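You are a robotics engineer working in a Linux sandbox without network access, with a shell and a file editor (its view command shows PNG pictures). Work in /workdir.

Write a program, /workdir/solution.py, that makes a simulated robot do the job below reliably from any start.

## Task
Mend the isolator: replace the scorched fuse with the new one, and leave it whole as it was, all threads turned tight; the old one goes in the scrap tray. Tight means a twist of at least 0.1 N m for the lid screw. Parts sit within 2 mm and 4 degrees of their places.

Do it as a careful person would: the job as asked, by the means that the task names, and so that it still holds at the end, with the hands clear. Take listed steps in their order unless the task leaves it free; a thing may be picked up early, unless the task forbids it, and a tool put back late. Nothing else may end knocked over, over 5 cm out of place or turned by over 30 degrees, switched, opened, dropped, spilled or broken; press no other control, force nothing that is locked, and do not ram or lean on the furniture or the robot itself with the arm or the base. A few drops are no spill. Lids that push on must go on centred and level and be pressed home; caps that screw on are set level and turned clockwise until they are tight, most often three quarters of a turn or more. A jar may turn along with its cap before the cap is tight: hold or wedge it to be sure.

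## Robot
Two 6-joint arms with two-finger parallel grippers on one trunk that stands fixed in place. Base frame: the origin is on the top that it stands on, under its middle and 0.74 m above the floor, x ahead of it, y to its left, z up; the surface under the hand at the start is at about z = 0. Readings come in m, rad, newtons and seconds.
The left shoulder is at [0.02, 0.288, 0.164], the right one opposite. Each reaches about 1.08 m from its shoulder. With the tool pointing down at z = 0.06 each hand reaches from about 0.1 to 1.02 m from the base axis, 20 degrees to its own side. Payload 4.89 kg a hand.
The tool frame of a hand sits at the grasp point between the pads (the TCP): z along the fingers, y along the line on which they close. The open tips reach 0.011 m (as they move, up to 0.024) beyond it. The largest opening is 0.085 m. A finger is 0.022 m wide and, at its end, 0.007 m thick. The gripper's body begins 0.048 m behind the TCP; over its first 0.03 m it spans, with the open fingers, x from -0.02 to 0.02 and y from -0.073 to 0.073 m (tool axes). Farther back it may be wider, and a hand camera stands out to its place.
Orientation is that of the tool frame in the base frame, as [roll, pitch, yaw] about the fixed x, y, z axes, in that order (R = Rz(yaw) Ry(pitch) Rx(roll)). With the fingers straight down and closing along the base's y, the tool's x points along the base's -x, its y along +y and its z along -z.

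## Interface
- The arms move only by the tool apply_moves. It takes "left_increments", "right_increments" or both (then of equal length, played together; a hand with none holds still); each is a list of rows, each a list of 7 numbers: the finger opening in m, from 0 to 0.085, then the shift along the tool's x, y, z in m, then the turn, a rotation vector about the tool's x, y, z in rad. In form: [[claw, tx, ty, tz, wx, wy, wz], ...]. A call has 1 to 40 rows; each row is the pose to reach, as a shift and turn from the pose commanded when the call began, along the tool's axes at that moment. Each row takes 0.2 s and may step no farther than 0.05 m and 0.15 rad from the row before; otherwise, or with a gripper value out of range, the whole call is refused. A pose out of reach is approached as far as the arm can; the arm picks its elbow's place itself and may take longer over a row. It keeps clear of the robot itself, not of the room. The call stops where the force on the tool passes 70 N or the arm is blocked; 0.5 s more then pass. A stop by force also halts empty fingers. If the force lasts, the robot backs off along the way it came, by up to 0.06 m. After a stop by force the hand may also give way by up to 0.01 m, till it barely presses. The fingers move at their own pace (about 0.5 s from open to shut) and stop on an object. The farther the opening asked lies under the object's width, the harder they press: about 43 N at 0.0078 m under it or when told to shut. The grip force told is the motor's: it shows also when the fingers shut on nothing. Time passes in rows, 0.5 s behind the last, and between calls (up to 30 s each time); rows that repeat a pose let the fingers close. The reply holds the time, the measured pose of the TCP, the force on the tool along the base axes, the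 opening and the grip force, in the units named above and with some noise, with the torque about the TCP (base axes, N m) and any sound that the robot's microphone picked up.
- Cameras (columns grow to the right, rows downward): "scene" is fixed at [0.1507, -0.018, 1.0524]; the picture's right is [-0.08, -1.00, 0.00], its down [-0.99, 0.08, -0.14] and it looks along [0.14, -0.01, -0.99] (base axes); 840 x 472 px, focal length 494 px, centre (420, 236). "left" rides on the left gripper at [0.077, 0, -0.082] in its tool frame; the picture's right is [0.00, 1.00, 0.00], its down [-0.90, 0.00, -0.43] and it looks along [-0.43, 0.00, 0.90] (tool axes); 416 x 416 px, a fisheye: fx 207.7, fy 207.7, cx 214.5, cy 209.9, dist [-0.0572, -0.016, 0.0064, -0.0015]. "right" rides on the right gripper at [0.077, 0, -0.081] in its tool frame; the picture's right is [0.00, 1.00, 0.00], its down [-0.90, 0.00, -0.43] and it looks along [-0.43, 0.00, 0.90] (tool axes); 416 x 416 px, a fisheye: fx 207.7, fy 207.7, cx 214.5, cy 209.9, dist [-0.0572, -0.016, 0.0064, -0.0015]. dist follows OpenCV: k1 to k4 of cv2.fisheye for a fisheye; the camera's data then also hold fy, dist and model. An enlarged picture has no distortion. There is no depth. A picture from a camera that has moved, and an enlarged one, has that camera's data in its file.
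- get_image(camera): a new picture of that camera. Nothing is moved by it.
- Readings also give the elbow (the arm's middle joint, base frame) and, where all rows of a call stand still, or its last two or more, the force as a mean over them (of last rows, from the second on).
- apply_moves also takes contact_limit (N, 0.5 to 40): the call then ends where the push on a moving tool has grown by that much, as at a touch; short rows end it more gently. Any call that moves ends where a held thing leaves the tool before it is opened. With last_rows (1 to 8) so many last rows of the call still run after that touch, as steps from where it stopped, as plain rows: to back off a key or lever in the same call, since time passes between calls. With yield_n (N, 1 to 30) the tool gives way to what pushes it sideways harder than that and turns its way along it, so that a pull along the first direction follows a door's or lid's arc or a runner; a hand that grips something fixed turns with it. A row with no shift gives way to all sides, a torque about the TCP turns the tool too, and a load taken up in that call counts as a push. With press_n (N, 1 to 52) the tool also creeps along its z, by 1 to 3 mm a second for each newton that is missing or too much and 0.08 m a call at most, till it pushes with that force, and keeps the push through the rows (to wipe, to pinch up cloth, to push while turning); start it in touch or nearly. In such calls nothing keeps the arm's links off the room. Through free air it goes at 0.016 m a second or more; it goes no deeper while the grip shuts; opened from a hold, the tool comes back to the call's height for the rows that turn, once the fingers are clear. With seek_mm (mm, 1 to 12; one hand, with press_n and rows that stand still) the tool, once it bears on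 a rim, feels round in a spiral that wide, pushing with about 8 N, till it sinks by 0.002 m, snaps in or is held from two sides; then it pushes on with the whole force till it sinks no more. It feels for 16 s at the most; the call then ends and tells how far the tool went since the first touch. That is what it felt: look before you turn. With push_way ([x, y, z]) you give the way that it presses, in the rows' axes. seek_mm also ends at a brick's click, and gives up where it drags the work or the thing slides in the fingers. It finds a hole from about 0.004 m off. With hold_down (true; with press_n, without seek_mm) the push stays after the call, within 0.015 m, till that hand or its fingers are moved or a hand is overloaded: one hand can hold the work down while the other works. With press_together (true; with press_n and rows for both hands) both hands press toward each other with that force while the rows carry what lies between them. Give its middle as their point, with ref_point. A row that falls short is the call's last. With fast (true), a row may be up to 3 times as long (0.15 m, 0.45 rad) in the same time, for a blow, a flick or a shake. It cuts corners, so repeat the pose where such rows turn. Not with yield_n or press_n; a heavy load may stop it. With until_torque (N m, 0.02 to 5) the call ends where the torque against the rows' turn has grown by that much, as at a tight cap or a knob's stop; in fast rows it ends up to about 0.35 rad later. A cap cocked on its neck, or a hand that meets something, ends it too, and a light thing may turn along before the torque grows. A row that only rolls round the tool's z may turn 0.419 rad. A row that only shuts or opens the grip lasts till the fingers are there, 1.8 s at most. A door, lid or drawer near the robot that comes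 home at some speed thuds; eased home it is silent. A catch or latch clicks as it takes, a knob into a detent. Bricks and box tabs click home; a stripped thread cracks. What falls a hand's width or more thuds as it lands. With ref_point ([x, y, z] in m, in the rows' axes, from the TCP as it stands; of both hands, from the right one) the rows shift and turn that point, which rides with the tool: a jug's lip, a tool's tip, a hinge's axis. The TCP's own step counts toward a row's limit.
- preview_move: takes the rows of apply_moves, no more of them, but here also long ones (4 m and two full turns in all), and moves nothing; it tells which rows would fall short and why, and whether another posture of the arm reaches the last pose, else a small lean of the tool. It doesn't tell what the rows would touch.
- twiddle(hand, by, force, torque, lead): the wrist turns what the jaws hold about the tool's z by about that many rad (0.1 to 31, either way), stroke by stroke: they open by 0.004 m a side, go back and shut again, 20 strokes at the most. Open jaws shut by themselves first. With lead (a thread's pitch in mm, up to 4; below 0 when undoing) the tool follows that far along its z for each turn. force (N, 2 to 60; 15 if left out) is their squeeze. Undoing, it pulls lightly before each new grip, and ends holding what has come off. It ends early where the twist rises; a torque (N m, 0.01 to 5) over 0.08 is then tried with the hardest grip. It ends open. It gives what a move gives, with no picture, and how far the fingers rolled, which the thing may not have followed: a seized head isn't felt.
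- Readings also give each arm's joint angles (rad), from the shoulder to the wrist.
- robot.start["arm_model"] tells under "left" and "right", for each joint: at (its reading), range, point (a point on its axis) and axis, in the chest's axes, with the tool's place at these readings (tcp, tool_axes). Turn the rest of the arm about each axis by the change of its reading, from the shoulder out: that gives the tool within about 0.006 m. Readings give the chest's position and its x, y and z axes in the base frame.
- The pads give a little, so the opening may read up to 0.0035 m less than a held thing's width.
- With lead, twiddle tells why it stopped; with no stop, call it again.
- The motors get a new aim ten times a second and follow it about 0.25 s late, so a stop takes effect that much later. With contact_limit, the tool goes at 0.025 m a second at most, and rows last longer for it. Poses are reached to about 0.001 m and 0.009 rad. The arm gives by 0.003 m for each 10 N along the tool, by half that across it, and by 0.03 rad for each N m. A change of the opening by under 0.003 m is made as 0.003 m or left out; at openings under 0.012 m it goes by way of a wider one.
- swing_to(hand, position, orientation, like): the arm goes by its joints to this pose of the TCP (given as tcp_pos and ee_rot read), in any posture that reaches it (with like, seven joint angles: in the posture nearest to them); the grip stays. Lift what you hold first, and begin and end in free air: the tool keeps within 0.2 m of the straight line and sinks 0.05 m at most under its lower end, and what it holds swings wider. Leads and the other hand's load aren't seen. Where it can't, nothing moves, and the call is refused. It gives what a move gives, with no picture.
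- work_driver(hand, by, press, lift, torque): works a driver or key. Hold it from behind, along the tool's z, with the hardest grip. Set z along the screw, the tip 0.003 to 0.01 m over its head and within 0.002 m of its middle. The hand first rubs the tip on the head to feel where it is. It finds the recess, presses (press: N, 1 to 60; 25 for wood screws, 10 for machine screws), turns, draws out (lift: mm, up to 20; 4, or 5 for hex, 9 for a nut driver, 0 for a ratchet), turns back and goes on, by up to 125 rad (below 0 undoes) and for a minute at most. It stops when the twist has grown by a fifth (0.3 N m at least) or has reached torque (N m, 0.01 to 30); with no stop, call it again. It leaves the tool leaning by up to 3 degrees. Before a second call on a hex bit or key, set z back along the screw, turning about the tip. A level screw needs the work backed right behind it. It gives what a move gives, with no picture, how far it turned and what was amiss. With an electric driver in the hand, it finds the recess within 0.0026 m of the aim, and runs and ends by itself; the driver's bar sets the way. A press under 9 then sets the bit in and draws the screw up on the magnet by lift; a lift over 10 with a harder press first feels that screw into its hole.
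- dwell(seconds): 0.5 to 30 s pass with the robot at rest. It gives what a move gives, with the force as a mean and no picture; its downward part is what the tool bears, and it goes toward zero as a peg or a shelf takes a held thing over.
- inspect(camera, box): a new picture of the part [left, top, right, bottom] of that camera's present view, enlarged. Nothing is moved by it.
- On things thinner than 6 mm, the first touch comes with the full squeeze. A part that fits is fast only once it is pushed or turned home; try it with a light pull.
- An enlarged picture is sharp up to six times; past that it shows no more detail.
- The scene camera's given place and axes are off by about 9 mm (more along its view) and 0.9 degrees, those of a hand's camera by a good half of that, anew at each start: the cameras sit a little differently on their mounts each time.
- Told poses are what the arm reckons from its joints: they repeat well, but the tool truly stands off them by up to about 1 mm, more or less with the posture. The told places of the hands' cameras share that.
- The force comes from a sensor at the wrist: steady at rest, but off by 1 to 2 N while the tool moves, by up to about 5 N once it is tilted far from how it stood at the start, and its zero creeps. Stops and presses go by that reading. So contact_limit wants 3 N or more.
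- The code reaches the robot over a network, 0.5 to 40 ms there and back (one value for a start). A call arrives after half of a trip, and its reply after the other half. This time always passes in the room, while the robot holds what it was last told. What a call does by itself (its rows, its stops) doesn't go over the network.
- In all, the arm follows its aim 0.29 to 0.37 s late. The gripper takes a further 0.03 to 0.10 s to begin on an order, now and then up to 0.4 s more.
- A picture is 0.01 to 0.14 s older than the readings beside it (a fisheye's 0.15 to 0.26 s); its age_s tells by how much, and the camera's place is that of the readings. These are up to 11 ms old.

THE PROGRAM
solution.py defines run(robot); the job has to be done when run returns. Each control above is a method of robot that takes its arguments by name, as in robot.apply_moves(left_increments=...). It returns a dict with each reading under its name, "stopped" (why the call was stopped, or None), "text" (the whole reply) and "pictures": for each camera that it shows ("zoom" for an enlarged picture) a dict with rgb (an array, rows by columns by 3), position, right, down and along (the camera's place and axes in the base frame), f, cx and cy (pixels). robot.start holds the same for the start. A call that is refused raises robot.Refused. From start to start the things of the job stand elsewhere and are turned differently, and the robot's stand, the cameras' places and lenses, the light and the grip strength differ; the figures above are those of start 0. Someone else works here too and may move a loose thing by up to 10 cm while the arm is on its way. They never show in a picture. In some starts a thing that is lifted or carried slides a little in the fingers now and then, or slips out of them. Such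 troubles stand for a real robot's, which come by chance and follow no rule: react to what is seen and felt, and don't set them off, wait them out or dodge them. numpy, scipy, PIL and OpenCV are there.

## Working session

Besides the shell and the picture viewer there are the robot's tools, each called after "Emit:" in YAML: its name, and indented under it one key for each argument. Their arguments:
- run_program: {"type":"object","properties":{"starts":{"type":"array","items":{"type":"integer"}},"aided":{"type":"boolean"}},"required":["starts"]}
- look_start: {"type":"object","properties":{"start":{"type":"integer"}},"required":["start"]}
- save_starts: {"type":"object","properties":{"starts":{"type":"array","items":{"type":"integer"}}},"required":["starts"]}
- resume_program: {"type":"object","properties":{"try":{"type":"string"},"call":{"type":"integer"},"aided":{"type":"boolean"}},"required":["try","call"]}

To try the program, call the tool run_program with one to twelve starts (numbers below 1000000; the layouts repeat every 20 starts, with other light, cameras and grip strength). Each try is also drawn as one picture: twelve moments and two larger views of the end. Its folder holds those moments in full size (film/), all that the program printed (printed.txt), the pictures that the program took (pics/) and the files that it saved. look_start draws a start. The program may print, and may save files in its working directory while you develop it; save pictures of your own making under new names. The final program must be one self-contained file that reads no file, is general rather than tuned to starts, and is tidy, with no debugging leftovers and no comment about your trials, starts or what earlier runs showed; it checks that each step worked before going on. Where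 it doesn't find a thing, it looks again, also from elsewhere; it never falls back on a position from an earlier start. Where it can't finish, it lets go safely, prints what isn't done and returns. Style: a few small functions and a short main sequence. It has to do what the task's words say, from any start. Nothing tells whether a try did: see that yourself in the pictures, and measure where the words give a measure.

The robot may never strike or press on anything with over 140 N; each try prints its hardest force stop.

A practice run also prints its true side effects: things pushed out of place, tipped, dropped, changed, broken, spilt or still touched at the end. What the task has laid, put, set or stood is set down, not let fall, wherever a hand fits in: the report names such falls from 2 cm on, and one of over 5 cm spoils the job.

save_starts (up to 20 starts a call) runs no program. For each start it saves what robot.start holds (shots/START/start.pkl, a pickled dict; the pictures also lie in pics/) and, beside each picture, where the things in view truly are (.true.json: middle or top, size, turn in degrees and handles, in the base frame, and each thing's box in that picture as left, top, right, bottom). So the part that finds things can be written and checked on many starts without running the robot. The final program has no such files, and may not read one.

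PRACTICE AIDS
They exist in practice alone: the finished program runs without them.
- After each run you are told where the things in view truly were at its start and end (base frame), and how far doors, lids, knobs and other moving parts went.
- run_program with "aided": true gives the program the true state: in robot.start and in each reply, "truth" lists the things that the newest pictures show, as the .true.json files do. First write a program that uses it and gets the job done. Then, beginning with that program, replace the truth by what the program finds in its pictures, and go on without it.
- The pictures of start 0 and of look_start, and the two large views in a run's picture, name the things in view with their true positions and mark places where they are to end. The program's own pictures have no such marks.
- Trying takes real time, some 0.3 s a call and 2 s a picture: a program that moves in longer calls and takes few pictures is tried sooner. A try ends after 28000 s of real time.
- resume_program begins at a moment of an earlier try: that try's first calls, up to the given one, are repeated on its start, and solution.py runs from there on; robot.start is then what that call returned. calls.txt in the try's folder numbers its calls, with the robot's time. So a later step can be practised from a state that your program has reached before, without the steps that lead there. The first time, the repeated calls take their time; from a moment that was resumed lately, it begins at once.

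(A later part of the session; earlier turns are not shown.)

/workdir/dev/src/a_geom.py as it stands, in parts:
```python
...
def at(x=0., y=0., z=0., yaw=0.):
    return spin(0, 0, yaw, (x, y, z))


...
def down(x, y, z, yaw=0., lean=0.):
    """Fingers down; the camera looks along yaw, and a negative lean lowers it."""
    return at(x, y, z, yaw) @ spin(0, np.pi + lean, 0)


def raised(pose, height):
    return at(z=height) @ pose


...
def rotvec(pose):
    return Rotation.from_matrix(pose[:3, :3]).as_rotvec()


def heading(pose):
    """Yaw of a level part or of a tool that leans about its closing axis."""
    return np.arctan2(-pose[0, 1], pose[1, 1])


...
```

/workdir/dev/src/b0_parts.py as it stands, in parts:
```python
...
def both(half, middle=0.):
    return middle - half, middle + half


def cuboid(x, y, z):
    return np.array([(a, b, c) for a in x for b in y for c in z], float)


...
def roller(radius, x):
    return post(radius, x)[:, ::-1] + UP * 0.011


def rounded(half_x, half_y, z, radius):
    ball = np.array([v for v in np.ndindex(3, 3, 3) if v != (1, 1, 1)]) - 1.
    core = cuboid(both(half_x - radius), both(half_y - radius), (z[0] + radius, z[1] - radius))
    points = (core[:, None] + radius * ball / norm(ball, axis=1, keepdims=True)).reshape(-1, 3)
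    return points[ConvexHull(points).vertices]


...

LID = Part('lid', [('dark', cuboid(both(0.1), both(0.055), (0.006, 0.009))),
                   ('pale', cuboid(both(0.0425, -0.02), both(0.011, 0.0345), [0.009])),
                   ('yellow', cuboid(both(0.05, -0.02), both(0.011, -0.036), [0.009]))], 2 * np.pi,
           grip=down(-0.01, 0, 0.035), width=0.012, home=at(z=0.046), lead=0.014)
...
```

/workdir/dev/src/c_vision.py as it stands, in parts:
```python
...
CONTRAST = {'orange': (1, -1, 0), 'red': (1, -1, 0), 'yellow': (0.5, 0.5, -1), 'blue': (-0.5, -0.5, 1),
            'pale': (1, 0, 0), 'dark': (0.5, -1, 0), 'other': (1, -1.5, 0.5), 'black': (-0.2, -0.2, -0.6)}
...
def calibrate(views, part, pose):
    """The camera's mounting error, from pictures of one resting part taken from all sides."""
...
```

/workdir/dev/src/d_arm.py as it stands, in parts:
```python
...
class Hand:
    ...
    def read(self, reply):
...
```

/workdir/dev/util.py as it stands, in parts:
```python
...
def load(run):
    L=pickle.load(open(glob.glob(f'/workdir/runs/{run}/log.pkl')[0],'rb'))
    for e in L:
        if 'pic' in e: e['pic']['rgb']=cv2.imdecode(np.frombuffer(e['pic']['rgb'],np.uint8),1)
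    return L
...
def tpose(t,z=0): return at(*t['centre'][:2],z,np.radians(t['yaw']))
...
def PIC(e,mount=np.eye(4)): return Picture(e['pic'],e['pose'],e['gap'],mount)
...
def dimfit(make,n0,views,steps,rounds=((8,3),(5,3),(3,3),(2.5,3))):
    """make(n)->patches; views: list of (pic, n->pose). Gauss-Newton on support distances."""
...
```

View /tmp/a.png

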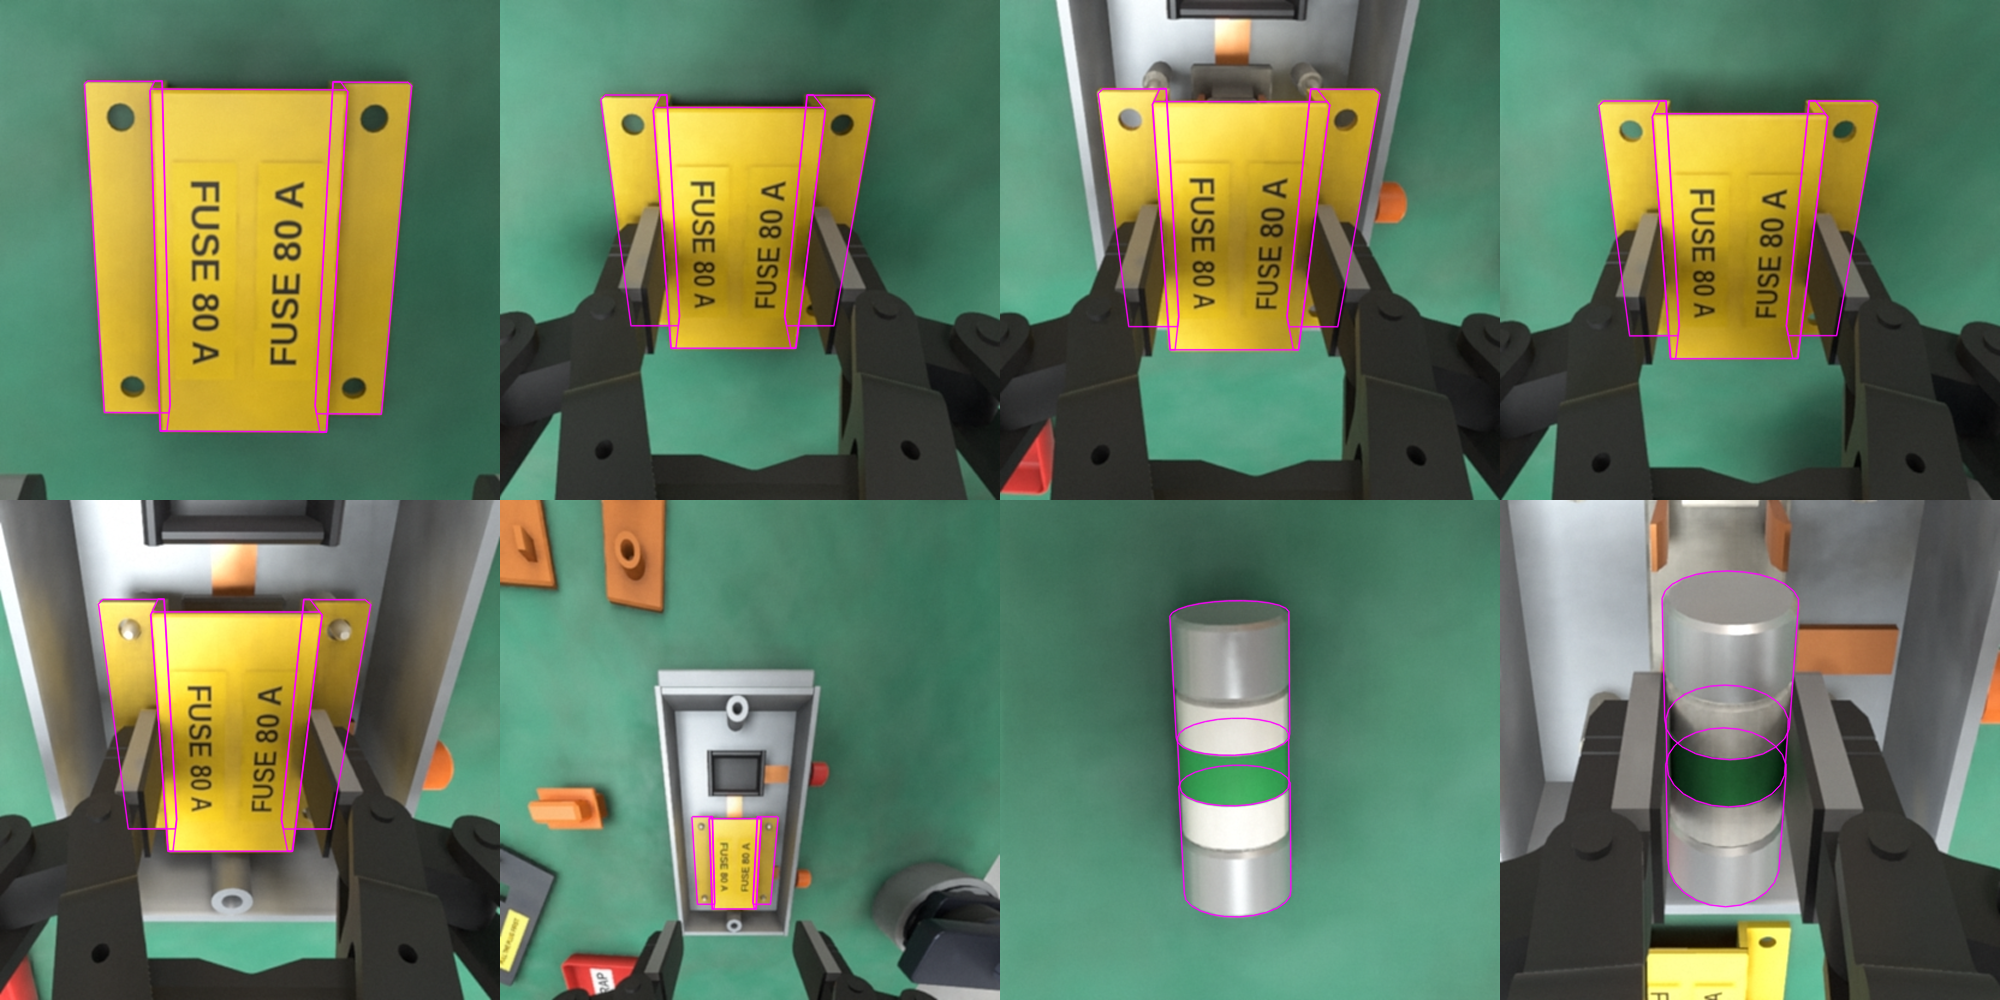

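```bash
cd /workdir/dev; python3 - <<'EOF'
p='src/b0_parts.py'; s=open(p).read()
s=s.replace("(0.006, 0.009))","(0.006, 0.01))").replace("[0.009]","[0.01]")
open(p,'w').write(s)
EOF
python3 - <<'EOF'
exec(open('/workdir/dev/util.py').read())
CONTRAST['green']=(-1,1.5,-.5)
L=load('026_start0'); B=at(0.2254,-0.0656,0,np.radians(-83.776))
V=[PIC(e) for e in L[3:7]]; m,l,e=calibrate(V,LID,raised(B,.046)); print(np.degrees(rotvec(m)).round(2),(m[:3,3]*1e3).round(2),e,l[:3,3])
P={i:PIC(L[i],m) for i in range(10,54)}
def lid(n): return [('dark',cuboid(both(n[0]),both(n[1]),(.006,.01))),('pale',cuboid(both(n[2],n[3]),both(n[4],n[5]),[.01])),('yellow',cuboid(both(n[6],n[7]),both(n[8],n[9]),[.01]))]
views=[(p,lambda n:l@at(n[10],n[11],0,n[12])) for p in V+[P[10],P[29]]]+[(P[i],(lambda i:lambda n:L[i]['pose']@at(*n[13:16])@inv(down(-0.01,0,0.035,np.pi)))(i)) for i in (30,31)]
n=dimfit(lid,[.1,.055,.0425,-.02,.011,.0345,.05,-.02,.011,-.036]+[0]*6,views,[.001]*12+[.01]+[.001]*3); print(n*1e3)
def guard(n): return [('yellow',cuboid(both(n[0]),(s*0.02,s*n[1]),(0,n[2]))) for s in (1,-1)]+[('yellow',cuboid(both(n[3]),(s*0.02,s*n[4]),(0,0.014))) for s in (1,-1)]+[('yellow',cuboid(both(n[3]),both(n[4]),(n[5],0.014)))]
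tp=tpose([t for t in L[48]['truth'] if t['name']=='yellow fuse guard'][0])
G=lambda n: tp@at(n[6],n[7],0,n[8])
def H(i,k): return lambda n: L[i]['pose']@at(n[k],n[k+1],n[k+2])@inv(down(0,0,0.0255,np.pi))
views=[(P[48],G),(P[49],H(49,9)),(P[50],H(50,9)),(P[34],H(34,12)),(P[33],H(33,12)),(P[32],lambda n:B@at(-.03+n[15],n[16],.03))]
n=dimfit(guard,[.044,.038,.002,.044,.022,.012]+[0]*11,views,[.001]*8+[.01]+[.001]*8); print(n*1e3, L[49]['pose'][2,3],L[33]['pose'][2,3])
def fz(n): return [('other',roller(n[0],(-n[1],-0.005))),('green',roller(n[2],both(n[3]))),('pale',roller(n[0],(n[3],n[1])))][::-1]
tp=at(0.4598,-0.1506,0,heading(L[44]['pose']))
def H(i,k): return lambda n: L[i]['pose']@at(n[k],n[k+1],n[k+2])@inv(down(0,0,0.0265))
views=[(P[44],lambda n: tp@at(n[4],n[5],0,n[6])),(P[45],H(45,7)),(P[46],H(46,7))]
n=dimfit(fz,[.011,.029,.0105,.005]+[0]*6,views,[.001]*6+[.01]+[.001]*3); print(n*1e3)
def box(n): return [('other',cuboid(both(n[0]),both(n[1]),(0,n[2]))),('other',cuboid(both(n[3]),both(n[4]),(0.004,0.052)))]
views=[(P[i],lambda n:B@at(n[5],n[6],0,n[7])) for i in (32,35,43,53)]
n=dimfit(box,[.122,.0625,.004,.1,.055,0,0,0],views,[.001]*7+[.01]); print(n*1e3)
def plug(n): return [('orange', rounded(n[13], n[14], (n[3], n[4]),0.001)),('orange',rounded(n[0],n[1],(0,.03),n[2])), ('orange', rounded(0.008, n[5], (0.027, 0.054), n[6]))]
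L=load('021_start0'); V=[PIC(e) for e in L[3:7]]; m,l,e=calibrate(V,LID,raised(B,.046)); P=[PIC(e,m) for e in L]; print(np.degrees(rotvec(m)).round(2),(m[:3,3]*1e3).round(2),e,l[:3,3])
T=lambda n: at(0.36+n[7],0.03+n[8],0,heading(B)+n[9])
G=lambda i: (lambda n: L[i]['pose']@at(n[10],n[11],n[12])@inv(down(0,0,0.058,np.pi/2)))
views=[(P[i],T) for i in (10,11,12)]+[(P[8],G(8)),(P[9],G(9))]
n=dimfit(plug,[.011,.018,.002,.027,.031,.02,.003]+[0]*6+[.017,.024],views,[.001]*9+[.02]+[.001]*5); print(n*1e3)
EOF
```

```text
[-0.1   0.14 -0.15] [-4.05  0.63 -0.13] 0.3171481091744113 [ 0.2256 -0.0655  0.046 ]
median 0.2311356784078618 1578
[ 99.9154  54.9874  42.7242 -20.0713  11.1721  34.0649  50.2111 -20.0916  11.1802 -36.0361  -0.0609   0.1653  -0.8773   0.0112  -0.5071   0.121 ]
median 0.2300363208700632 684
[43.405  37.7092  4.5572 43.5125 21.8212 11.5391  1.3736  0.6626  3.7688  1.2006 -0.3075  1.1858  0.3686 -0.1811  1.7586  0.3731  0.4046] 0.0258 0.0562
median 0.3861826525608291 331
[10.8048 28.5959 10.6463  5.1557  0.0594 -0.0266 43.4947 -0.0629  0.0113  0.7008]
median 0.15805788707202623 419
[121.8404  61.4488   8.2021  99.5286  54.6987   0.1173   0.3643  -0.2189]
[ 0.01 -0.03 -0.17] [-3.2   1.37 -0.58] 0.3233542849967179 [ 0.2255 -0.0656  0.046 ]
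median 0.3146096154349043 550
[11.2152 18.6873  4.4873 27.5791 31.5195 19.347   2.0934  0.1443 -0.5425 -0.8984 -0.9472  0.0776  0.9139 17.109  24.2337]
```

```bash
cd /workdir/dev; cat mk.sh; wc -l src/*.py; cat src/a_geom.py src/b0_parts.py src/c_vision.py
```

```text
#!/bin/bash
# mk.sh test : src/*.py + t_common.py + test -> solution.py ; mk.sh alone : final (without #DEV lines)
cd /workdir/dev
if [ -z "$1" ]; then cat src/*.py | grep -v '#DEV' > ../solution.py; else cat src/*.py t_common.py t_res.py $1.py > ../solution.py; fi
python3 -m py_compile ../solution.py
   61 src/a_geom.py
   77 src/b0_parts.py
  237 src/c_vision.py
  162 src/d_arm.py
   77 src/e_bench.py
  276 src/f_handle.py
   98 src/g_driver.py
   22 src/h_job.py
 1010 total
"""Mend the isolator: swap its scorched fuse for the new one and close it up again."""
from functools import cached_property

import cv2
import numpy as np
from numpy.linalg import inv, norm
from scipy.optimize import least_squares
from scipy.spatial import ConvexHull
from scipy.spatial.transform import Rotation

UP = np.array([0., 0., 1.])


class Failed(Exception):
    """A step that could not be done."""


class Lost(Failed):
    """What the hand held has left the fingers."""


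# ---------------------------------------------------------------- poses (4 x 4 matrices)

def at(x=0., y=0., z=0., yaw=0.):
    return spin(0, 0, yaw, (x, y, z))


def spin(wx, wy, wz, shift=(0, 0, 0)):
    pose = np.eye(4)
    pose[:3, :3], pose[:3, 3] = Rotation.from_rotvec([wx, wy, wz]).as_matrix(), shift
    return pose


def down(x, y, z, yaw=0., lean=0.):
    """Fingers down; the camera looks along yaw, and a negative lean lowers it."""
    return at(x, y, z, yaw) @ spin(0, np.pi + lean, 0)


def raised(pose, height):
    return at(z=height) @ pose


def carry(pose, points):
    return np.asarray(points, float) @ pose[:3, :3].T + pose[:3, 3]


def rotvec(pose):
    return Rotation.from_matrix(pose[:3, :3]).as_rotvec()


def heading(pose):
    """Yaw of a level part or of a tool that leans about its closing axis."""
    return np.arctan2(-pose[0, 1], pose[1, 1])


def wrap(angle):
    return (angle + np.pi) % (2 * np.pi) - np.pi


def apart(a, b):
    return norm(a[:2, 3] - b[:2, 3])


# ---------------------------------------------------------------- the things of the job

def both(half, middle=0.):
    return middle - half, middle + half


def cuboid(x, y, z):
    return np.array([(a, b, c) for a in x for b in y for c in z], float)


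def post(radius, z, x=0., y=0.):
    return np.array([(x + radius * np.cos(a), y + radius * np.sin(a), c) for a in np.arange(24) * np.pi / 12 for c in z])


def roller(radius, x):
    return post(radius, x)[:, ::-1] + UP * 0.011


def rounded(half_x, half_y, z, radius):
    ball = np.array([v for v in np.ndindex(3, 3, 3) if v != (1, 1, 1)]) - 1.
    core = cuboid(both(half_x - radius), both(half_y - radius), (z[0] + radius, z[1] - radius))
    points = (core[:, None] + radius * ball / norm(ball, axis=1, keepdims=True)).reshape(-1, 3)
    return points[ConvexHull(points).vertices]


class Part:
    """A thing's looks, as coloured convex patches (later ones in front) with its foot at the origin, and its handling:
    grip (the tool's pose), width (between the fingers), home (its place in the isolator), lead (how deep it goes in)
    and push (the force that seats it)."""

    def __init__(self, name, patches, period=np.pi, grip=None, width=0., home=None, lead=0., push=8):
        self.name, self.patches, self.period = name, patches, period
        self.grip, self.width, self.home, self.lead, self.push = grip, width, home, lead, push
        corners = np.vstack([points for _, points in patches])
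        low, high = corners.min(axis=0), corners.max(axis=0)
        self.middle, self.half = (low + high) / 2, (high - low) / 2
        border = np.array([v for v in np.ndindex(5, 5) if {0, 4} & set(v)]) / 2 - 1
        self.rise = np.ptp(patches[0][1][:, 2]) / 2
        self.ring = np.c_[border * (self.half[:2] + 0.006), np.full(len(border), patches[0][1][:, 2].min() + self.rise)]
        self.spots, random = [], np.random.default_rng(0)
        for colour, points in patches:
            a, b = points[random.integers(len(points), size=(2, 24))]
            inside = a + (b - a) * random.random((24, 1))
            self.spots.append((colour, 0.85 * inside + 0.15 * points.mean(axis=0)))

    def bounds(self, margin=0.):
        return cuboid(*(both(half + margin, middle) for half, middle in zip(self.half, self.middle)))


def fuse(name, body):
    patches = [('other', roller(0.011, (-0.029, -0.005))), ('other', roller(0.011, (0.005, 0.029))), *body]
    return Part(name, patches, grip=down(0, 0, 0.0265), width=0.022, home=at(-0.03, 0, 0.0165), lead=0.012, push=45)


LID = Part('lid', [('dark', cuboid(both(0.1), both(0.055), (0.006, 0.01))),
                   ('pale', cuboid(both(0.0425, -0.02), both(0.011, 0.0345), [0.01])),
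                   ('yellow', cuboid(both(0.05, -0.02), both(0.011, -0.036), [0.01]))], 2 * np.pi,
           grip=down(-0.01, 0, 0.035), width=0.012, home=at(z=0.046), lead=0.014)
PLUG = Part('plug', [('orange', rounded(0.017, 0.024, (0.0273, 0.0317), 0.001)),
                     ('orange', rounded(0.0111, 0.018, (0, 0.03), 0.0038)),
                     ('orange', rounded(0.008, 0.0197, (0.03, 0.054), 0.003))],
            grip=down(0, 0, 0.058, np.pi / 2), width=0.016, home=at(0.048, 0, 0.03), lead=0.025, push=50)
GUARD = Part('guard', [('yellow', cuboid(both(0.043), both(0.0377), (0, 0.004))),
                       ('yellow', cuboid(both(0.0433), both(0.022), (0.002, 0.014)))],
             grip=down(0, 0, 0.0255), width=0.044, home=at(-0.03, 0, 0.03), lead=0.012)
NEW_FUSE = fuse('new fuse', [('pale', roller(0.0105, (-0.014, -0.005))), ('pale', roller(0.0105, (0.005, 0.014)))])
OLD_FUSE = fuse('scorched fuse', [('other', roller(0.0105, both(0.006)))])
BOX = Part('isolator', [('other', cuboid(both(0.122), both(0.0624), (0, 0.006))),
                        ('other', cuboid(both(0.0995), both(0.0546), (0.006, 0.052)))])
TRAY = Part('scrap tray', [('red', rounded(0.065, 0.05, (0, 0.022), 0.003))])
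BLOCK = Part('tool block', [('orange', cuboid(both(0.0525), both(0.035), (0, 0.07)))])
DRIVER = Part('screwdriver', [('blue', rounded(0.021, 0.021, (0.113, 0.22), 0.006))],
              grip=down(0, 0, 0.194, 0, -0.26), width=0.042, home=at(z=0.006))
DOCK = Part('screwdriver in its block', BLOCK.patches + [('blue', carry(DRIVER.home, DRIVER.patches[0][1]))])
BIT = [('black', post(0.0032, (0.014, 0.06))), ('black', np.vstack([post(0.0025, (0.005, 0.015)), [0, 0, 0]]))]


# ---------------------------------------------------------------- seeing

# For each colour, the mix of red, green and blue that falls where a patch of it ends.
CONTRAST = {'orange': (1, -1, 0), 'red': (1, -1, 0), 'yellow': (0.5, 0.5, -1), 'blue': (-0.5, -0.5, 1),
            'pale': (1, 0, 0), 'dark': (0.5, -1, 0), 'other': (1, -1.5, 0.5), 'black': (-0.2, -0.2, -0.6)}
GRID = np.stack(np.meshgrid(np.arange(-0.05, 0.8, 0.005), np.arange(-0.75, 0.6, 0.005), 0., indexing='ij'), -1)[:, :, 0]


def ramp(value, low, high):
    return np.clip((value - low) / (high - low), 0, 1)


def sample(image, pixels, outside=0.):
    flat = pixels.reshape(-1, 2).astype(np.float32)
    flat = np.pad(flat, ((0, 1024 - len(flat) % 1024), (0, 0))).reshape(-1, 1024, 2)
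    values = cv2.remap(image, flat, None, cv2.INTER_LINEAR, borderValue=outside)
    return values.ravel()[:pixels.size // 2].reshape(pixels.shape[:-1])


def camera_pose(data):
    return np.vstack([np.c_[data['right'], data['down'], data['along'], data['position']], [0, 0, 0, 1]])


def project(lens, points):
    """Pixels of points given in the camera's frame."""
    x, y, z = np.moveaxis(points, -1, 0)
    scale = 1 / np.maximum(z, 0.01)
    if lens.get('model') == 'fisheye':
        radius = np.hypot(x, y) + 1e-9
        angle = np.arctan2(radius, z)
        scale = angle * np.polyval([*lens['dist'][::-1], 1], angle ** 2) / radius
    return np.stack([lens['f'] * x * scale + lens['cx'], lens.get('fy', lens['f']) * y * scale + lens['cy']], -1)


class Picture:
    """A hand camera's picture, placed by the hand's pose and the camera's measured mounting error."""

    def __init__(self, data, hand_pose, gap, mount):
        self.data, self.hand_pose, self.gap = data, hand_pose, gap
        self.rgb = cv2.GaussianBlur(data['rgb'].astype(np.float32), (0, 0), 0.7)
        self.told = camera_pose(data)
        self.to_camera = inv(self.told @ mount)
        self.clear = np.zeros(self.rgb.shape[:2], np.float32)
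        self.clear[3:-3, 3:-3] = 1
        for sign in (1, -1):
            self.cover(carry(hand_pose, cuboid(both(0.012), sign * (gap / 2 + np.array([0, 0.01])), (-0.03, 0.026 - 1.8 * gap ** 2))))
            self.cover(carry(hand_pose, cuboid(both(0.016), sign * (gap / 2 + np.array([0.002, 0.035])), (-0.06, -0.012))))
        self.cover(carry(hand_pose, cuboid((-0.1, 0.02), both(0.075), (-0.065, -0.035))))

    def cover(self, points):
        cv2.fillConvexPoly(self.clear, cv2.convexHull(self.project(points).astype(np.int32)), 0)

    def project(self, points):
        return project(self.data, carry(self.to_camera, points))

    @cached_property
    def colours(self):
        """How much each pixel is of each colour, from 0 to 1."""
        red, green, blue = np.moveaxis(np.log(self.rgb + 8), -1, 0)
        warm, cool, light = red - green, blue - green, np.log(self.rgb.max(axis=2) + 8)
        mat = ramp(-warm, 0.17, 0.3) * ramp(-cool, -0.1, 0.03)
        light -= np.median(light[mat > 0.5]) if (mat > 0.5).mean() > 0.05 else np.log(135)
        grey = ramp(-np.hypot(warm, cool), -0.3, -0.15)
        return {'green': mat, 'other': 1 - mat,
                'orange': ramp(warm, 0.17, 0.3) * ramp(-cool, 0.08, 0.2),
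                'red': ramp(warm, 0.45, 0.7) * ramp(cool, -0.35, -0.2),
                'yellow': ramp(-cool, 0.25, 0.45) * ramp(-np.abs(warm - 0.07), -0.28, -0.16),
                'blue': ramp(cool, 0.12, 0.3) * ramp(-warm, 0, 0.15),
                'pale': grey * ramp(light, -0.05, 0.2),
                'dark': grey * ramp(-light, -0.25, -0.05) * ramp(light, -1.2, -0.9),
                'black': ramp(-light, 0.5, 0.8)}

    def likeness(self, colour, points, unseen=0.4):
        image = self.colours[colour] * self.clear + unseen * (1 - self.clear)
        return sample(image.astype(np.float32), self.project(points), unseen)

    def pixels_per_metre(self, point):
        return self.data['f'] / norm(carry(self.to_camera, point))


def placed(poses, points):
    return points @ poses[:, :3, :3].transpose(0, 2, 1) + poses[:, None, :3, 3]


def search(picture, part, poses):
    """Score many poses of a part at once: its colours have to be where it is, and to end round its outline."""
    score = np.ones(len(poses))
    for colour, points in part.spots:
        score *= 0.1 + 0.9 * picture.likeness(colour, placed(poses, points)).mean(axis=1)
    ring = placed(poses, part.ring)
    far = ((ring - ring.mean(axis=1, keepdims=True)) * (ring - picture.told[:3, 3]))[..., :2].sum(axis=2) > 0
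    ring[..., 2] += np.where(far, part.rise, -part.rise)
    return score ** (1 / len(part.spots)) * (1 - picture.likeness(part.patches[0][0], ring).mean(axis=1))


def lattice(centre, span, step, yaws, heights=(0,)):
    """Level poses round a centre pose."""
    offsets = np.arange(-round(span / step), round(span / step) + 1) * step
    places = np.stack(np.meshgrid(offsets, offsets, heights), -1).reshape(-1, 3) + centre[:3, 3]
    return spread(places, [at(yaw=yaw) @ centre for yaw in yaws])


def spread(places, turns):
    poses = np.tile(np.array(turns), (len(places), 1, 1))
    poses[:, :3, 3] = np.repeat(places, len(turns), axis=0)
    return poses


def best_of(pictures, part, poses):
    """The pose that suits the pictures best, and its best score in any one of them."""
    chunks = np.array_split(poses, len(poses) // 20000 + 1)
    scores = np.array([np.concatenate([search(picture, part, chunk) for chunk in chunks]) for picture in pictures])
    best = (scores.mean(axis=0) + scores.max(axis=0)).argmax()
    return poses[best], scores[:, best].max()


def detect(pictures, part, height):
    """The likeliest level pose of a part anywhere on the mat, and its score."""
    colour, points = part.patches[-1]
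    key, circle, found = points.mean(axis=0), post(1, [0])[::2], []
    for picture in pictures:
        places = GRID.reshape(-1, 3) + UP * (height + key[2])
        places = places[picture.likeness(colour, places[:, None] + 0.002 * circle, 0).mean(axis=1) > 0.4]
        places = places[picture.likeness('green', places[:, None] + (norm(part.half[:2]) + 0.03) * circle).mean(axis=1) > 0.3]
        if len(places):
            poses = spread(places, [at(yaw=yaw) for yaw in np.arange(0, part.period, np.pi / 24)]) @ at(*-key)
            found.append(lattice(best_of([picture], part, poses)[0], 0.008, 0.002, np.radians(np.arange(-6, 7, 2))))
    return best_of(pictures, part, np.concatenate(found)) if found else (None, 0.)


def outlines(picture, patches, pose):
    """For each convex patch: its colour, and the visible points of its outline with their normals in the picture."""
    hulls = [picture.project(carry(pose, points)).astype(np.float32) for _, points in patches]
    for index, (colour, points) in enumerate(patches):
        order = cv2.convexHull(hulls[index], returnPoints=False).ravel()
        corners = hulls[index][np.r_[order, order[0]]]
        length = np.r_[0, np.cumsum(norm(np.diff(corners, axis=0), axis=1))]
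        marks = np.linspace(0, length[-1], int(np.clip(length[-1] / 5, 16, 120)), endpoint=False) + 0.5
        rim = np.stack([np.interp(marks, length, axis) for axis in points[np.r_[order, order[0]]].T], 1)
        along = np.diff(corners, axis=0)[np.minimum(np.searchsorted(length, marks) - 1, len(order) - 1)]
        normals = along[:, ::-1] * [1, -1] / (norm(along, axis=1, keepdims=True) + 1e-9)
        free = picture.clear.copy()
        for other, (tint, _) in enumerate(patches):
            if other > index or (other < index and tint == colour):
                cv2.fillConvexPoly(free, cv2.convexHull(hulls[other].round().astype(np.int32)), 0)
        seen = sample(free, picture.project(carry(pose, rim)) + 2 * normals) > 0.99
        if colour in CONTRAST:
            yield colour, rim[seen], normals[seen]


def edges(picture, patches, pose, reach):
    """Outline points, normals, and where along each normal the picture has the edge (nan: nowhere within reach)."""
    steps, found = np.arange(-round(2 * reach) - 2, round(2 * reach) + 3) / 2, []
    for colour, rim, normals in outlines(picture, patches, pose):
        if not len(rim):
            continue
        pixels = picture.project(carry(pose, rim))
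        profile = sample(picture.rgb @ np.float32(CONTRAST[colour]), pixels[:, None] + steps[:, None] * normals[:, None], np.nan)
        fall = np.nan_to_num(profile[:, :-2] - profile[:, 2:])
        peaks = (fall[:, 1:-1] >= fall[:, :-2]) & (fall[:, 1:-1] > fall[:, 2:])
        best = np.argmax(peaks * fall[:, 1:-1] * np.exp(-0.7 * (steps[2:-2] / reach) ** 2), axis=1)
        before, peak, after = (fall[np.arange(len(best)), best + k] for k in range(3))
        offset = steps[2:-2][best] + 0.25 * (before - after) / np.minimum(before - 2 * peak + after, -1e-6)
        offset[(peak < 2.5) | ~peaks[np.arange(len(best)), best]] = np.nan
        found.append((rim, normals, (pixels * normals).sum(1) + offset))
    return [np.concatenate(column) for column in zip(*found)] if found else (np.zeros((0, 3)), np.zeros((0, 2)), np.zeros(0))


def misfit(picture, pose, rim, normals, goal):
    return np.nan_to_num((picture.project(carry(pose, rim)) * normals).sum(1) - goal, nan=99.)


def sharpest(picture, part, poses):
    """Of poses round the middle one, the index of that whose colours and outline suit the picture best."""
    middle, falls = poses[len(poses) // 2], [np.zeros((len(poses), 1))]
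    step = max(1., 0.0012 * picture.pixels_per_metre(carry(middle, part.middle)))
    for colour, rim, normals in outlines(picture, part.patches, middle):
        image = cv2.GaussianBlur(picture.rgb @ np.float32(CONTRAST[colour]), (0, 0), step / 2)
        pixels = picture.project(placed(poses, rim))
        falls.append(sample(image, pixels - step * normals, np.nan) - sample(image, pixels + step * normals, np.nan))
    crisp = np.tanh(np.nan_to_num(np.hstack(falls)).clip(0) / 20).mean(axis=1)
    return (search(picture, part, poses) * (0.1 + crisp)).argmax()


def agreement(picture, patches, pose):
    """The share of the outline that lies on edges, in the direction where it is least."""
    within = max(1.2, 0.0006 * picture.pixels_per_metre(carry(pose, patches[0][1].mean(axis=0))))
    rim, normals, goal = edges(picture, patches, pose, 2 * within)
    good = normals[np.abs(misfit(picture, pose, rim, normals, goal)) < within]
    return np.linalg.eigvals(inv(normals.T @ normals + np.eye(2)) @ good.T @ good).real.min()


def fit(picture, patches, place, slack, reach=0.003):
    """The pose, made by place() of some numbers near zero, that lays the outline on the picture's edges.

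    Each number is drawn toward zero as by one pixel's misfit where it is as large as its slack."""
    numbers = np.zeros(len(slack))
    scale = picture.pixels_per_metre(carry(place(numbers), patches[0][1].mean(axis=0)))
    for share in (1, 0.7, 0.4, 0.25):
        width = max(reach * share * scale, 2.5)
        matches = edges(picture, patches, place(numbers), width)

        def errors(values):
            error = misfit(picture, place(values * slack), *matches)[np.isfinite(matches[2])]
            return np.r_[error, values]
        numbers = least_squares(errors, numbers / slack, loss='cauchy', f_scale=width / 4, max_nfev=20).x * slack
    return place(numbers)


def locate(picture, part, guess, span, heights=(0,), tilt=1e-5):
    """The pose of a resting part near a guess."""
    poses = lattice(guess, span, 0.002, np.arange(-8, 9) * min(0.002 / part.half.max(), 0.03), heights)
    near = poses[sharpest(picture, part, poses)] @ at(*part.middle)
    slack = np.array([0.005, 0.005, 0.005 if len(heights) > 1 else 1e-6, tilt, tilt, 0.1])
    return fit(picture, part.patches, lambda n: near @ spin(*n[3:], n[:3]) @ at(*-part.middle), slack)


def calibrate(views, part, pose):
    """The camera's mounting error, from pictures of one resting part taken from all sides."""
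    level = [*pose[:2, 3], heading(pose)]
    matches = []
    for picture in views:
        near = best_of([picture], part, lattice(pose, 0.03, 0.003, np.radians([-4, -2, 0, 2, 4]), (-0.012, 0, 0.012)))[0]
        near = locate(picture, part, near, 0.008, np.arange(-2, 3) * 0.006)
        matches.append(edges(picture, part.patches, near, 2.5))

    def errors(n):
        for picture in views:
            picture.to_camera = inv(picture.told @ spin(*n[3:6], n[6:9]))
        found = [misfit(picture, at(n[0], n[1], pose[2, 3], n[2]), *m)[np.isfinite(m[2])] for picture, m in zip(views, matches)]
        return np.r_[np.concatenate(found), n[3:6] / 0.02, n[6:9] / 0.01]
    result = least_squares(errors, [*level, 0, 0, 0, 0, 0, 0], x_scale='jac', loss='soft_l1')
    result = least_squares(errors, result.x, x_scale='jac', loss='cauchy', f_scale=0.6)
    n = result.x
    return spin(*n[3:6], n[6:9]), at(n[0], n[1], pose[2, 3], n[2]), np.median(np.abs(result.fun))
```

```bash
cd /workdir/dev; cat src/d_arm.py src/e_bench.py
```

```text
# ---------------------------------------------------------------- arms

def arm_shape(side, pose):
    """Swing angle, wrist roll and link spheres of the arm at a tool pose; None if out of reach."""
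    base, z = np.array([0.06, -0.42 * side, 0.164]), pose[:3, 2]
    wrist = pose[:3, 3] - 0.242 * z
    dx, dy, _ = wrist - base
    if np.hypot(dx, dy) < 0.15:
        return None
    swing = np.arctan2(dy, dx) - side * np.arcsin(0.134 / np.hypot(dx, dy))
    out = np.array([np.cos(swing), np.sin(swing), 0])
    inward = side * np.cross(UP, out)
    link = -side * np.cross(inward, z)
    link /= max(norm(link), 1e-6)
    knuckle = wrist - 0.1 * link
    fore = knuckle - 0.127 * inward
    reach, rise = (fore - base) @ out, (fore - base)[2]
    span = np.hypot(reach, rise)
    if not 0.14 < span < 0.8:
        return None
    pitch = np.arctan2(rise, reach) + np.arccos((0.425 ** 2 + span ** 2 - 0.392 ** 2) / (0.85 * span))
    elbow = base + 0.425 * (np.cos(pitch) * out + np.sin(pitch) * UP)
    centres = np.vstack([np.linspace(base, elbow, 7) + 0.145 * inward, np.linspace(elbow, fore, 7), knuckle, wrist])
    roll = np.arctan2(pose[:3, 0] @ np.cross(z, link), -pose[:3, 0] @ link)
    return swing, roll, np.c_[centres, np.full(len(centres), 0.065)]


GRIPPER = np.array([[0, 0.035, -0.06, 0.033], [0, -0.035, -0.06, 0.033], [0, 0, -0.11, 0.047],
                    [0, 0, -0.175, 0.05], [0.08, 0, -0.095, 0.032]])
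POST = (at(0.02, 0, 0.5), np.array([0.05, 0.04, 0.5]))


def box_distance(points, pose, half):
    outside = np.abs(carry(inv(pose), points)) - half
    return norm(np.maximum(outside, 0), axis=1) + np.minimum(outside.max(axis=1), 0)


class Hand:
    """One arm with its gripper and camera."""

    def __init__(self, robot, name):
        self.robot, self.name = robot, name
        self.side = 1 if name == 'right' else -1
        self.claw = 0.085
        self.mount = np.eye(4)
        self.load, self.hold = None, np.eye(4)
        self.read(robot.start)
        self.lens = robot.start['pictures'][name]
        self.camera = inv(self.pose) @ camera_pose(self.lens)

    def read(self, reply):
        self.pose = np.eye(4)
        self.pose[:3, :3] = Rotation.from_euler('xyz', reply[self.name + '_ee_rot']).as_matrix()
        self.pose[:3, 3] = reply[self.name + '_tcp_pos']
        self.force = np.array(reply[self.name + '_ft_force'])
        self.moment = np.array(reply[self.name + '_moment'])
        self.gap = reply[self.name + '_finger_gap']
        self.text, self.stopped = reply['text'], reply['stopped']

    @property
    def held(self):
        """The pose of the load."""
        return self.pose @ self.hold

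    def extras(self):
        """Spheres for the fingers and the load, in the tool's frame."""
        balls = [[0, sign * (self.gap / 2 + 0.005), z, 0.013] for sign in (1, -1) for z in (0.011, -0.015)]
        if self.load:
            points = np.vstack([self.load.ring, self.load.bounds(), [0, 0, 0]])
            balls += list(np.c_[carry(self.hold, points), np.zeros(len(points))])
        return np.array(balls)

    def rows(self, poses):
        steps = [inv(self.pose) @ pose for pose in poses]
        return {self.name + '_increments': [[self.claw, *map(float, s[:3, 3]), *map(float, rotvec(s))] for s in steps]}

    def play(self, poses, **options):
        """Run through the poses, one row each; False if the call was stopped."""
        while poses:
            self.read(self.robot.apply_moves(**self.rows(poses[:20]), **options))
            poses = poses[20:]
            if self.load and self.gap < self.load.width - 0.006:
                raise Lost(f'the {self.load.name} slipped out of the fingers')
            if self.stopped:
                return False
            if poses:
                poses = line(self.pose, poses[0]) + poses[1:]
        return True

    def slide(self, goal, step=0.04, rest=0, **options):
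        return self.play(line(self.pose, goal, step) + [goal] * rest, **options)

    def jaws(self, opening):
        self.claw = opening
        self.play([self.pose] * 3)

    def press(self, force, goal=None, rows=6, **options):
        """Push straight down with that force."""
        way = [float(v) for v in -self.pose[2, :3]]
        self.play([self.pose if goal is None else goal] * rows, press_n=force, push_way=way, **options)

    def settle(self, goal, point=(0, 0, 0), within=0.0003):
        """Go to the goal and correct until a point that rides with the tool is in place."""
        for _ in range(4):
            self.slide(goal, rest=1)
            if norm(carry(goal, point) - carry(self.pose, point)) < within:
                break

    def wide(self):
        return Picture(self.robot.get_image(camera=self.name)['pictures'][self.name], self.pose, self.gap, self.mount)

    def zoom(self, points):
        """An enlarged picture that takes in the points."""
        pixels = project(self.lens, carry(inv(self.pose @ self.camera @ self.mount), points))
        half, centre = np.clip(np.ptp(pixels, axis=0).max() / 2, 33, 120), len(self.lens['rgb']) / 2
        middle = np.clip((pixels.min(axis=0) + pixels.max(axis=0)) / 2, half, 2 * centre - 1 - half)
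        while norm(np.abs(middle - centre) + half) > 1.08 * centre:
            middle += 0.05 * (centre - middle)
        reply = self.robot.inspect(camera=self.name, box=[int(v) for v in (*(middle - half), *(middle + half))])
        return Picture(reply['pictures']['zoom'], self.pose, self.gap, self.mount)

    def gauge(self):
        """Look whether the load has slid or swivelled between the pads, and if so, measure how it sits now."""
        part, pads = self.load, self.pose @ at(z=0.008)
        picture = self.zoom(carry(self.held, part.bounds(0.008)))
        LOG[-1].update(kind='gauge', part=part.name, guess=self.held) #DEV

        def slid(pose, x, z, turn):
            return pads @ spin(0, turn, 0, (x, 0, z)) @ inv(pads) @ pose
        steps = np.arange(-6, 7)
        poses = np.array([slid(self.held, 0.0015 * x, 0.002 * z, 0.03 * turn) for x in steps for z in steps for turn in steps])
        starts = self.held, poses[sharpest(picture, part, poses)]
        poses = [self.held] + [fit(picture, part.patches, lambda n: slid(start, *n), np.array([0.001, 0.001, 0.01])) for start in starts]
        scores = np.array([agreement(picture, part.patches, pose) for pose in poses])
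        print('   gauge', part.name, scores.round(2), *[np.r_[(inv(self.pose) @ p - self.hold)[[0, 2], 3] * 1e3, np.degrees(rotvec(inv(self.held) @ p)[:2].sum())].round(1) for p in poses[1:]]) #DEV
        self.hold = inv(self.pose) @ poses[(scores - [0, 0.2, 0.25]).argmax()]


def line(start, goal, step=0.04):
    shift, turn = goal[:3, 3] - start[:3, 3], rotvec(inv(start) @ goal)
    count = int(max(norm(shift) / step, norm(turn) / 0.13)) + 1
    return [at(*shift * k) @ start @ spin(*turn * k) for k in np.arange(1, count + 1) / count]


def sweep(side, start, goal, curved):
    """Rows from start to goal, straight or round the arm's base, without winding up the wrist."""
    base = np.array([0.06, -0.42 * side])
    ends = [complex(*(pose[:2, 3] - base)) for pose in (start, goal)]
    (swing0, roll0, _), (swing1, roll1, _) = arm_shape(side, start), arm_shape(side, goal)
    yaw = swing1 - swing0 + roll1 - roll0
    yaw += wrap(heading(goal) - heading(start) - yaw)
    rest = rotvec(inv(at(yaw=yaw) @ start) @ goal)
    count = int(max(1.6 * norm(goal[:3, 3] - start[:3, 3]) / 0.045, (abs(yaw) + norm(rest)) / 0.13)) + 1
    poses = []
    for k in np.arange(1, count + 1) / count:
        point = ends[0] * (ends[1] / ends[0]) ** k if curved else ends[0] + (ends[1] - ends[0]) * k
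        pose = at(yaw=yaw * k) @ start @ spin(*rest * k)
        pose[:3, 3] = *(base + [point.real, point.imag]), start[2, 3] + (goal[2, 3] - start[2, 3]) * k
        poses.append(pose)
    return poses


# ---------------------------------------------------------------- the bench and the ways across it

HIGH = 0.37
REST = {'right': down(0.37, -0.3, HIGH), 'left': down(0.38, 0.47, HIGH)}


class Bench:
    """The two hands and what is known of the things before them."""

    def __init__(self, robot):
        self.right, self.left = Hand(robot, 'right'), Hand(robot, 'left')
        self.where, self.fitted = {}, {PLUG, LID, GUARD, OLD_FUSE}
        self.free = self.from_tall = np.ones(GRID.shape[:2], np.float32)

    def on_map(self, image, points):
        return sample(image, (points[..., 1::-1] - GRID[0, 0, 1::-1]) / 0.005)

    def survey(self):
        """Look over the whole mat; notes its free part and where the tall leaflet stands."""
        pictures = []
        for y in sorted((-0.45, -0.15, 0.15), reverse=bool(self.right.pose[1, 3] > -0.15)):
            self.travel(self.right, down(0.37, y, HIGH))
            pictures.append(self.right.wide())
        taken = np.uint8(np.max([picture.likeness('green', GRID, 0) for picture in pictures], axis=0) < 0.5)
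        large = cv2.morphologyEx(taken, cv2.MORPH_OPEN, np.ones((35, 35), np.uint8))
        tall = cv2.dilate(large, np.ones((9, 9), np.uint8)) * taken * (GRID[..., 0] > 0.37)
        self.free, self.from_tall = (0.005 * cv2.distanceTransform(np.uint8(1 - m), cv2.DIST_L2, 5) for m in (taken, tall))
        return pictures

    def clearance(self, hand, pose, ignore=(), moving=False):
        """The least distance of an arm from all else; on the move, its fingers and load count too."""
        shape = arm_shape(hand.side, pose)
        if shape is None or abs(shape[1]) > 2.95:
            return -1.
        tool = np.vstack([GRIPPER, hand.extras()]) if moving else GRIPPER
        tool = np.c_[carry(pose, tool[:, :3]), tool[:, 3]]
        balls = np.vstack([tool, shape[2]])
        centres, radii = balls[:, :3], balls[:, 3]
        gaps = [centres[:, 2], box_distance(centres, *POST),
                np.maximum(self.on_map(self.from_tall, centres) + 0.15 * centres[:, 2] + (centres[:, 0] < 0.2), centres[:, 2] - 0.27)]
        gaps += [box_distance(centres, place @ at(*part.middle), part.half)
                 for part, place in self.where.items() if part not in ignore and part is not hand.load]
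        other = self.left if hand is self.right else self.right
        others = np.vstack([np.c_[carry(other.pose, GRIPPER[:, :3]), GRIPPER[:, 3]], arm_shape(other.side, other.pose)[2]])
        return min((np.min(gaps, axis=0) - radii).min(), between(balls, others), between(tool, shape[2][:4]))

    def travel(self, hand, goal):
        """Go by the lowest way that is clear: up, across and down."""
        start, best = hand.pose, (-np.inf, None)
        if arm_shape(hand.side, goal) is None:
            raise Failed('a place is out of reach')
        wanted = min(0.02, *(self.clearance(hand, pose, moving=True) - 0.002 for pose in (start, goal)))
        lowest = max(start[2, 3], goal[2, 3])
        for level in [lowest] + [z for z in (0.17, 0.23, 0.3, HIGH, 0.45) if z > lowest]:
            over = [raised(pose, level - pose[2, 3]) for pose in (start, goal)]
            for curved in (False, True) if all(arm_shape(hand.side, pose) for pose in over) else ():
                rows = line(start, over[0]) + sweep(hand.side, *over, curved) + line(over[1], goal)
                room = min(wanted, *(self.clearance(hand, pose, moving=True) for pose in rows))
                if room > best[0] + 0.002:
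                    best = room, rows
            if best[0] >= wanted - 0.002:
                break
        if best[0] < -0.02 or not hand.play(best[1] + [goal]) or norm(hand.pose[:3, 3] - goal[:3, 3]) > 0.005:
            raise Failed('the way is blocked')

    def choose(self, hand, options, ignore=()):
        """Of options (cost, the tool poses it needs, value), the value of the best one with room for the arm."""
        def worth(option):
            room = min(self.clearance(hand, pose, ignore) for pose in option[1])
            return 40 * min(room, 0.03) - 5 * (room < 0) - option[0]
        return max(options, key=worth)[2]


def between(balls, others):
    return (norm(balls[:, None, :3] - others[:, :3], axis=2) - balls[:, 3:] - others[:, 3]).min()
```

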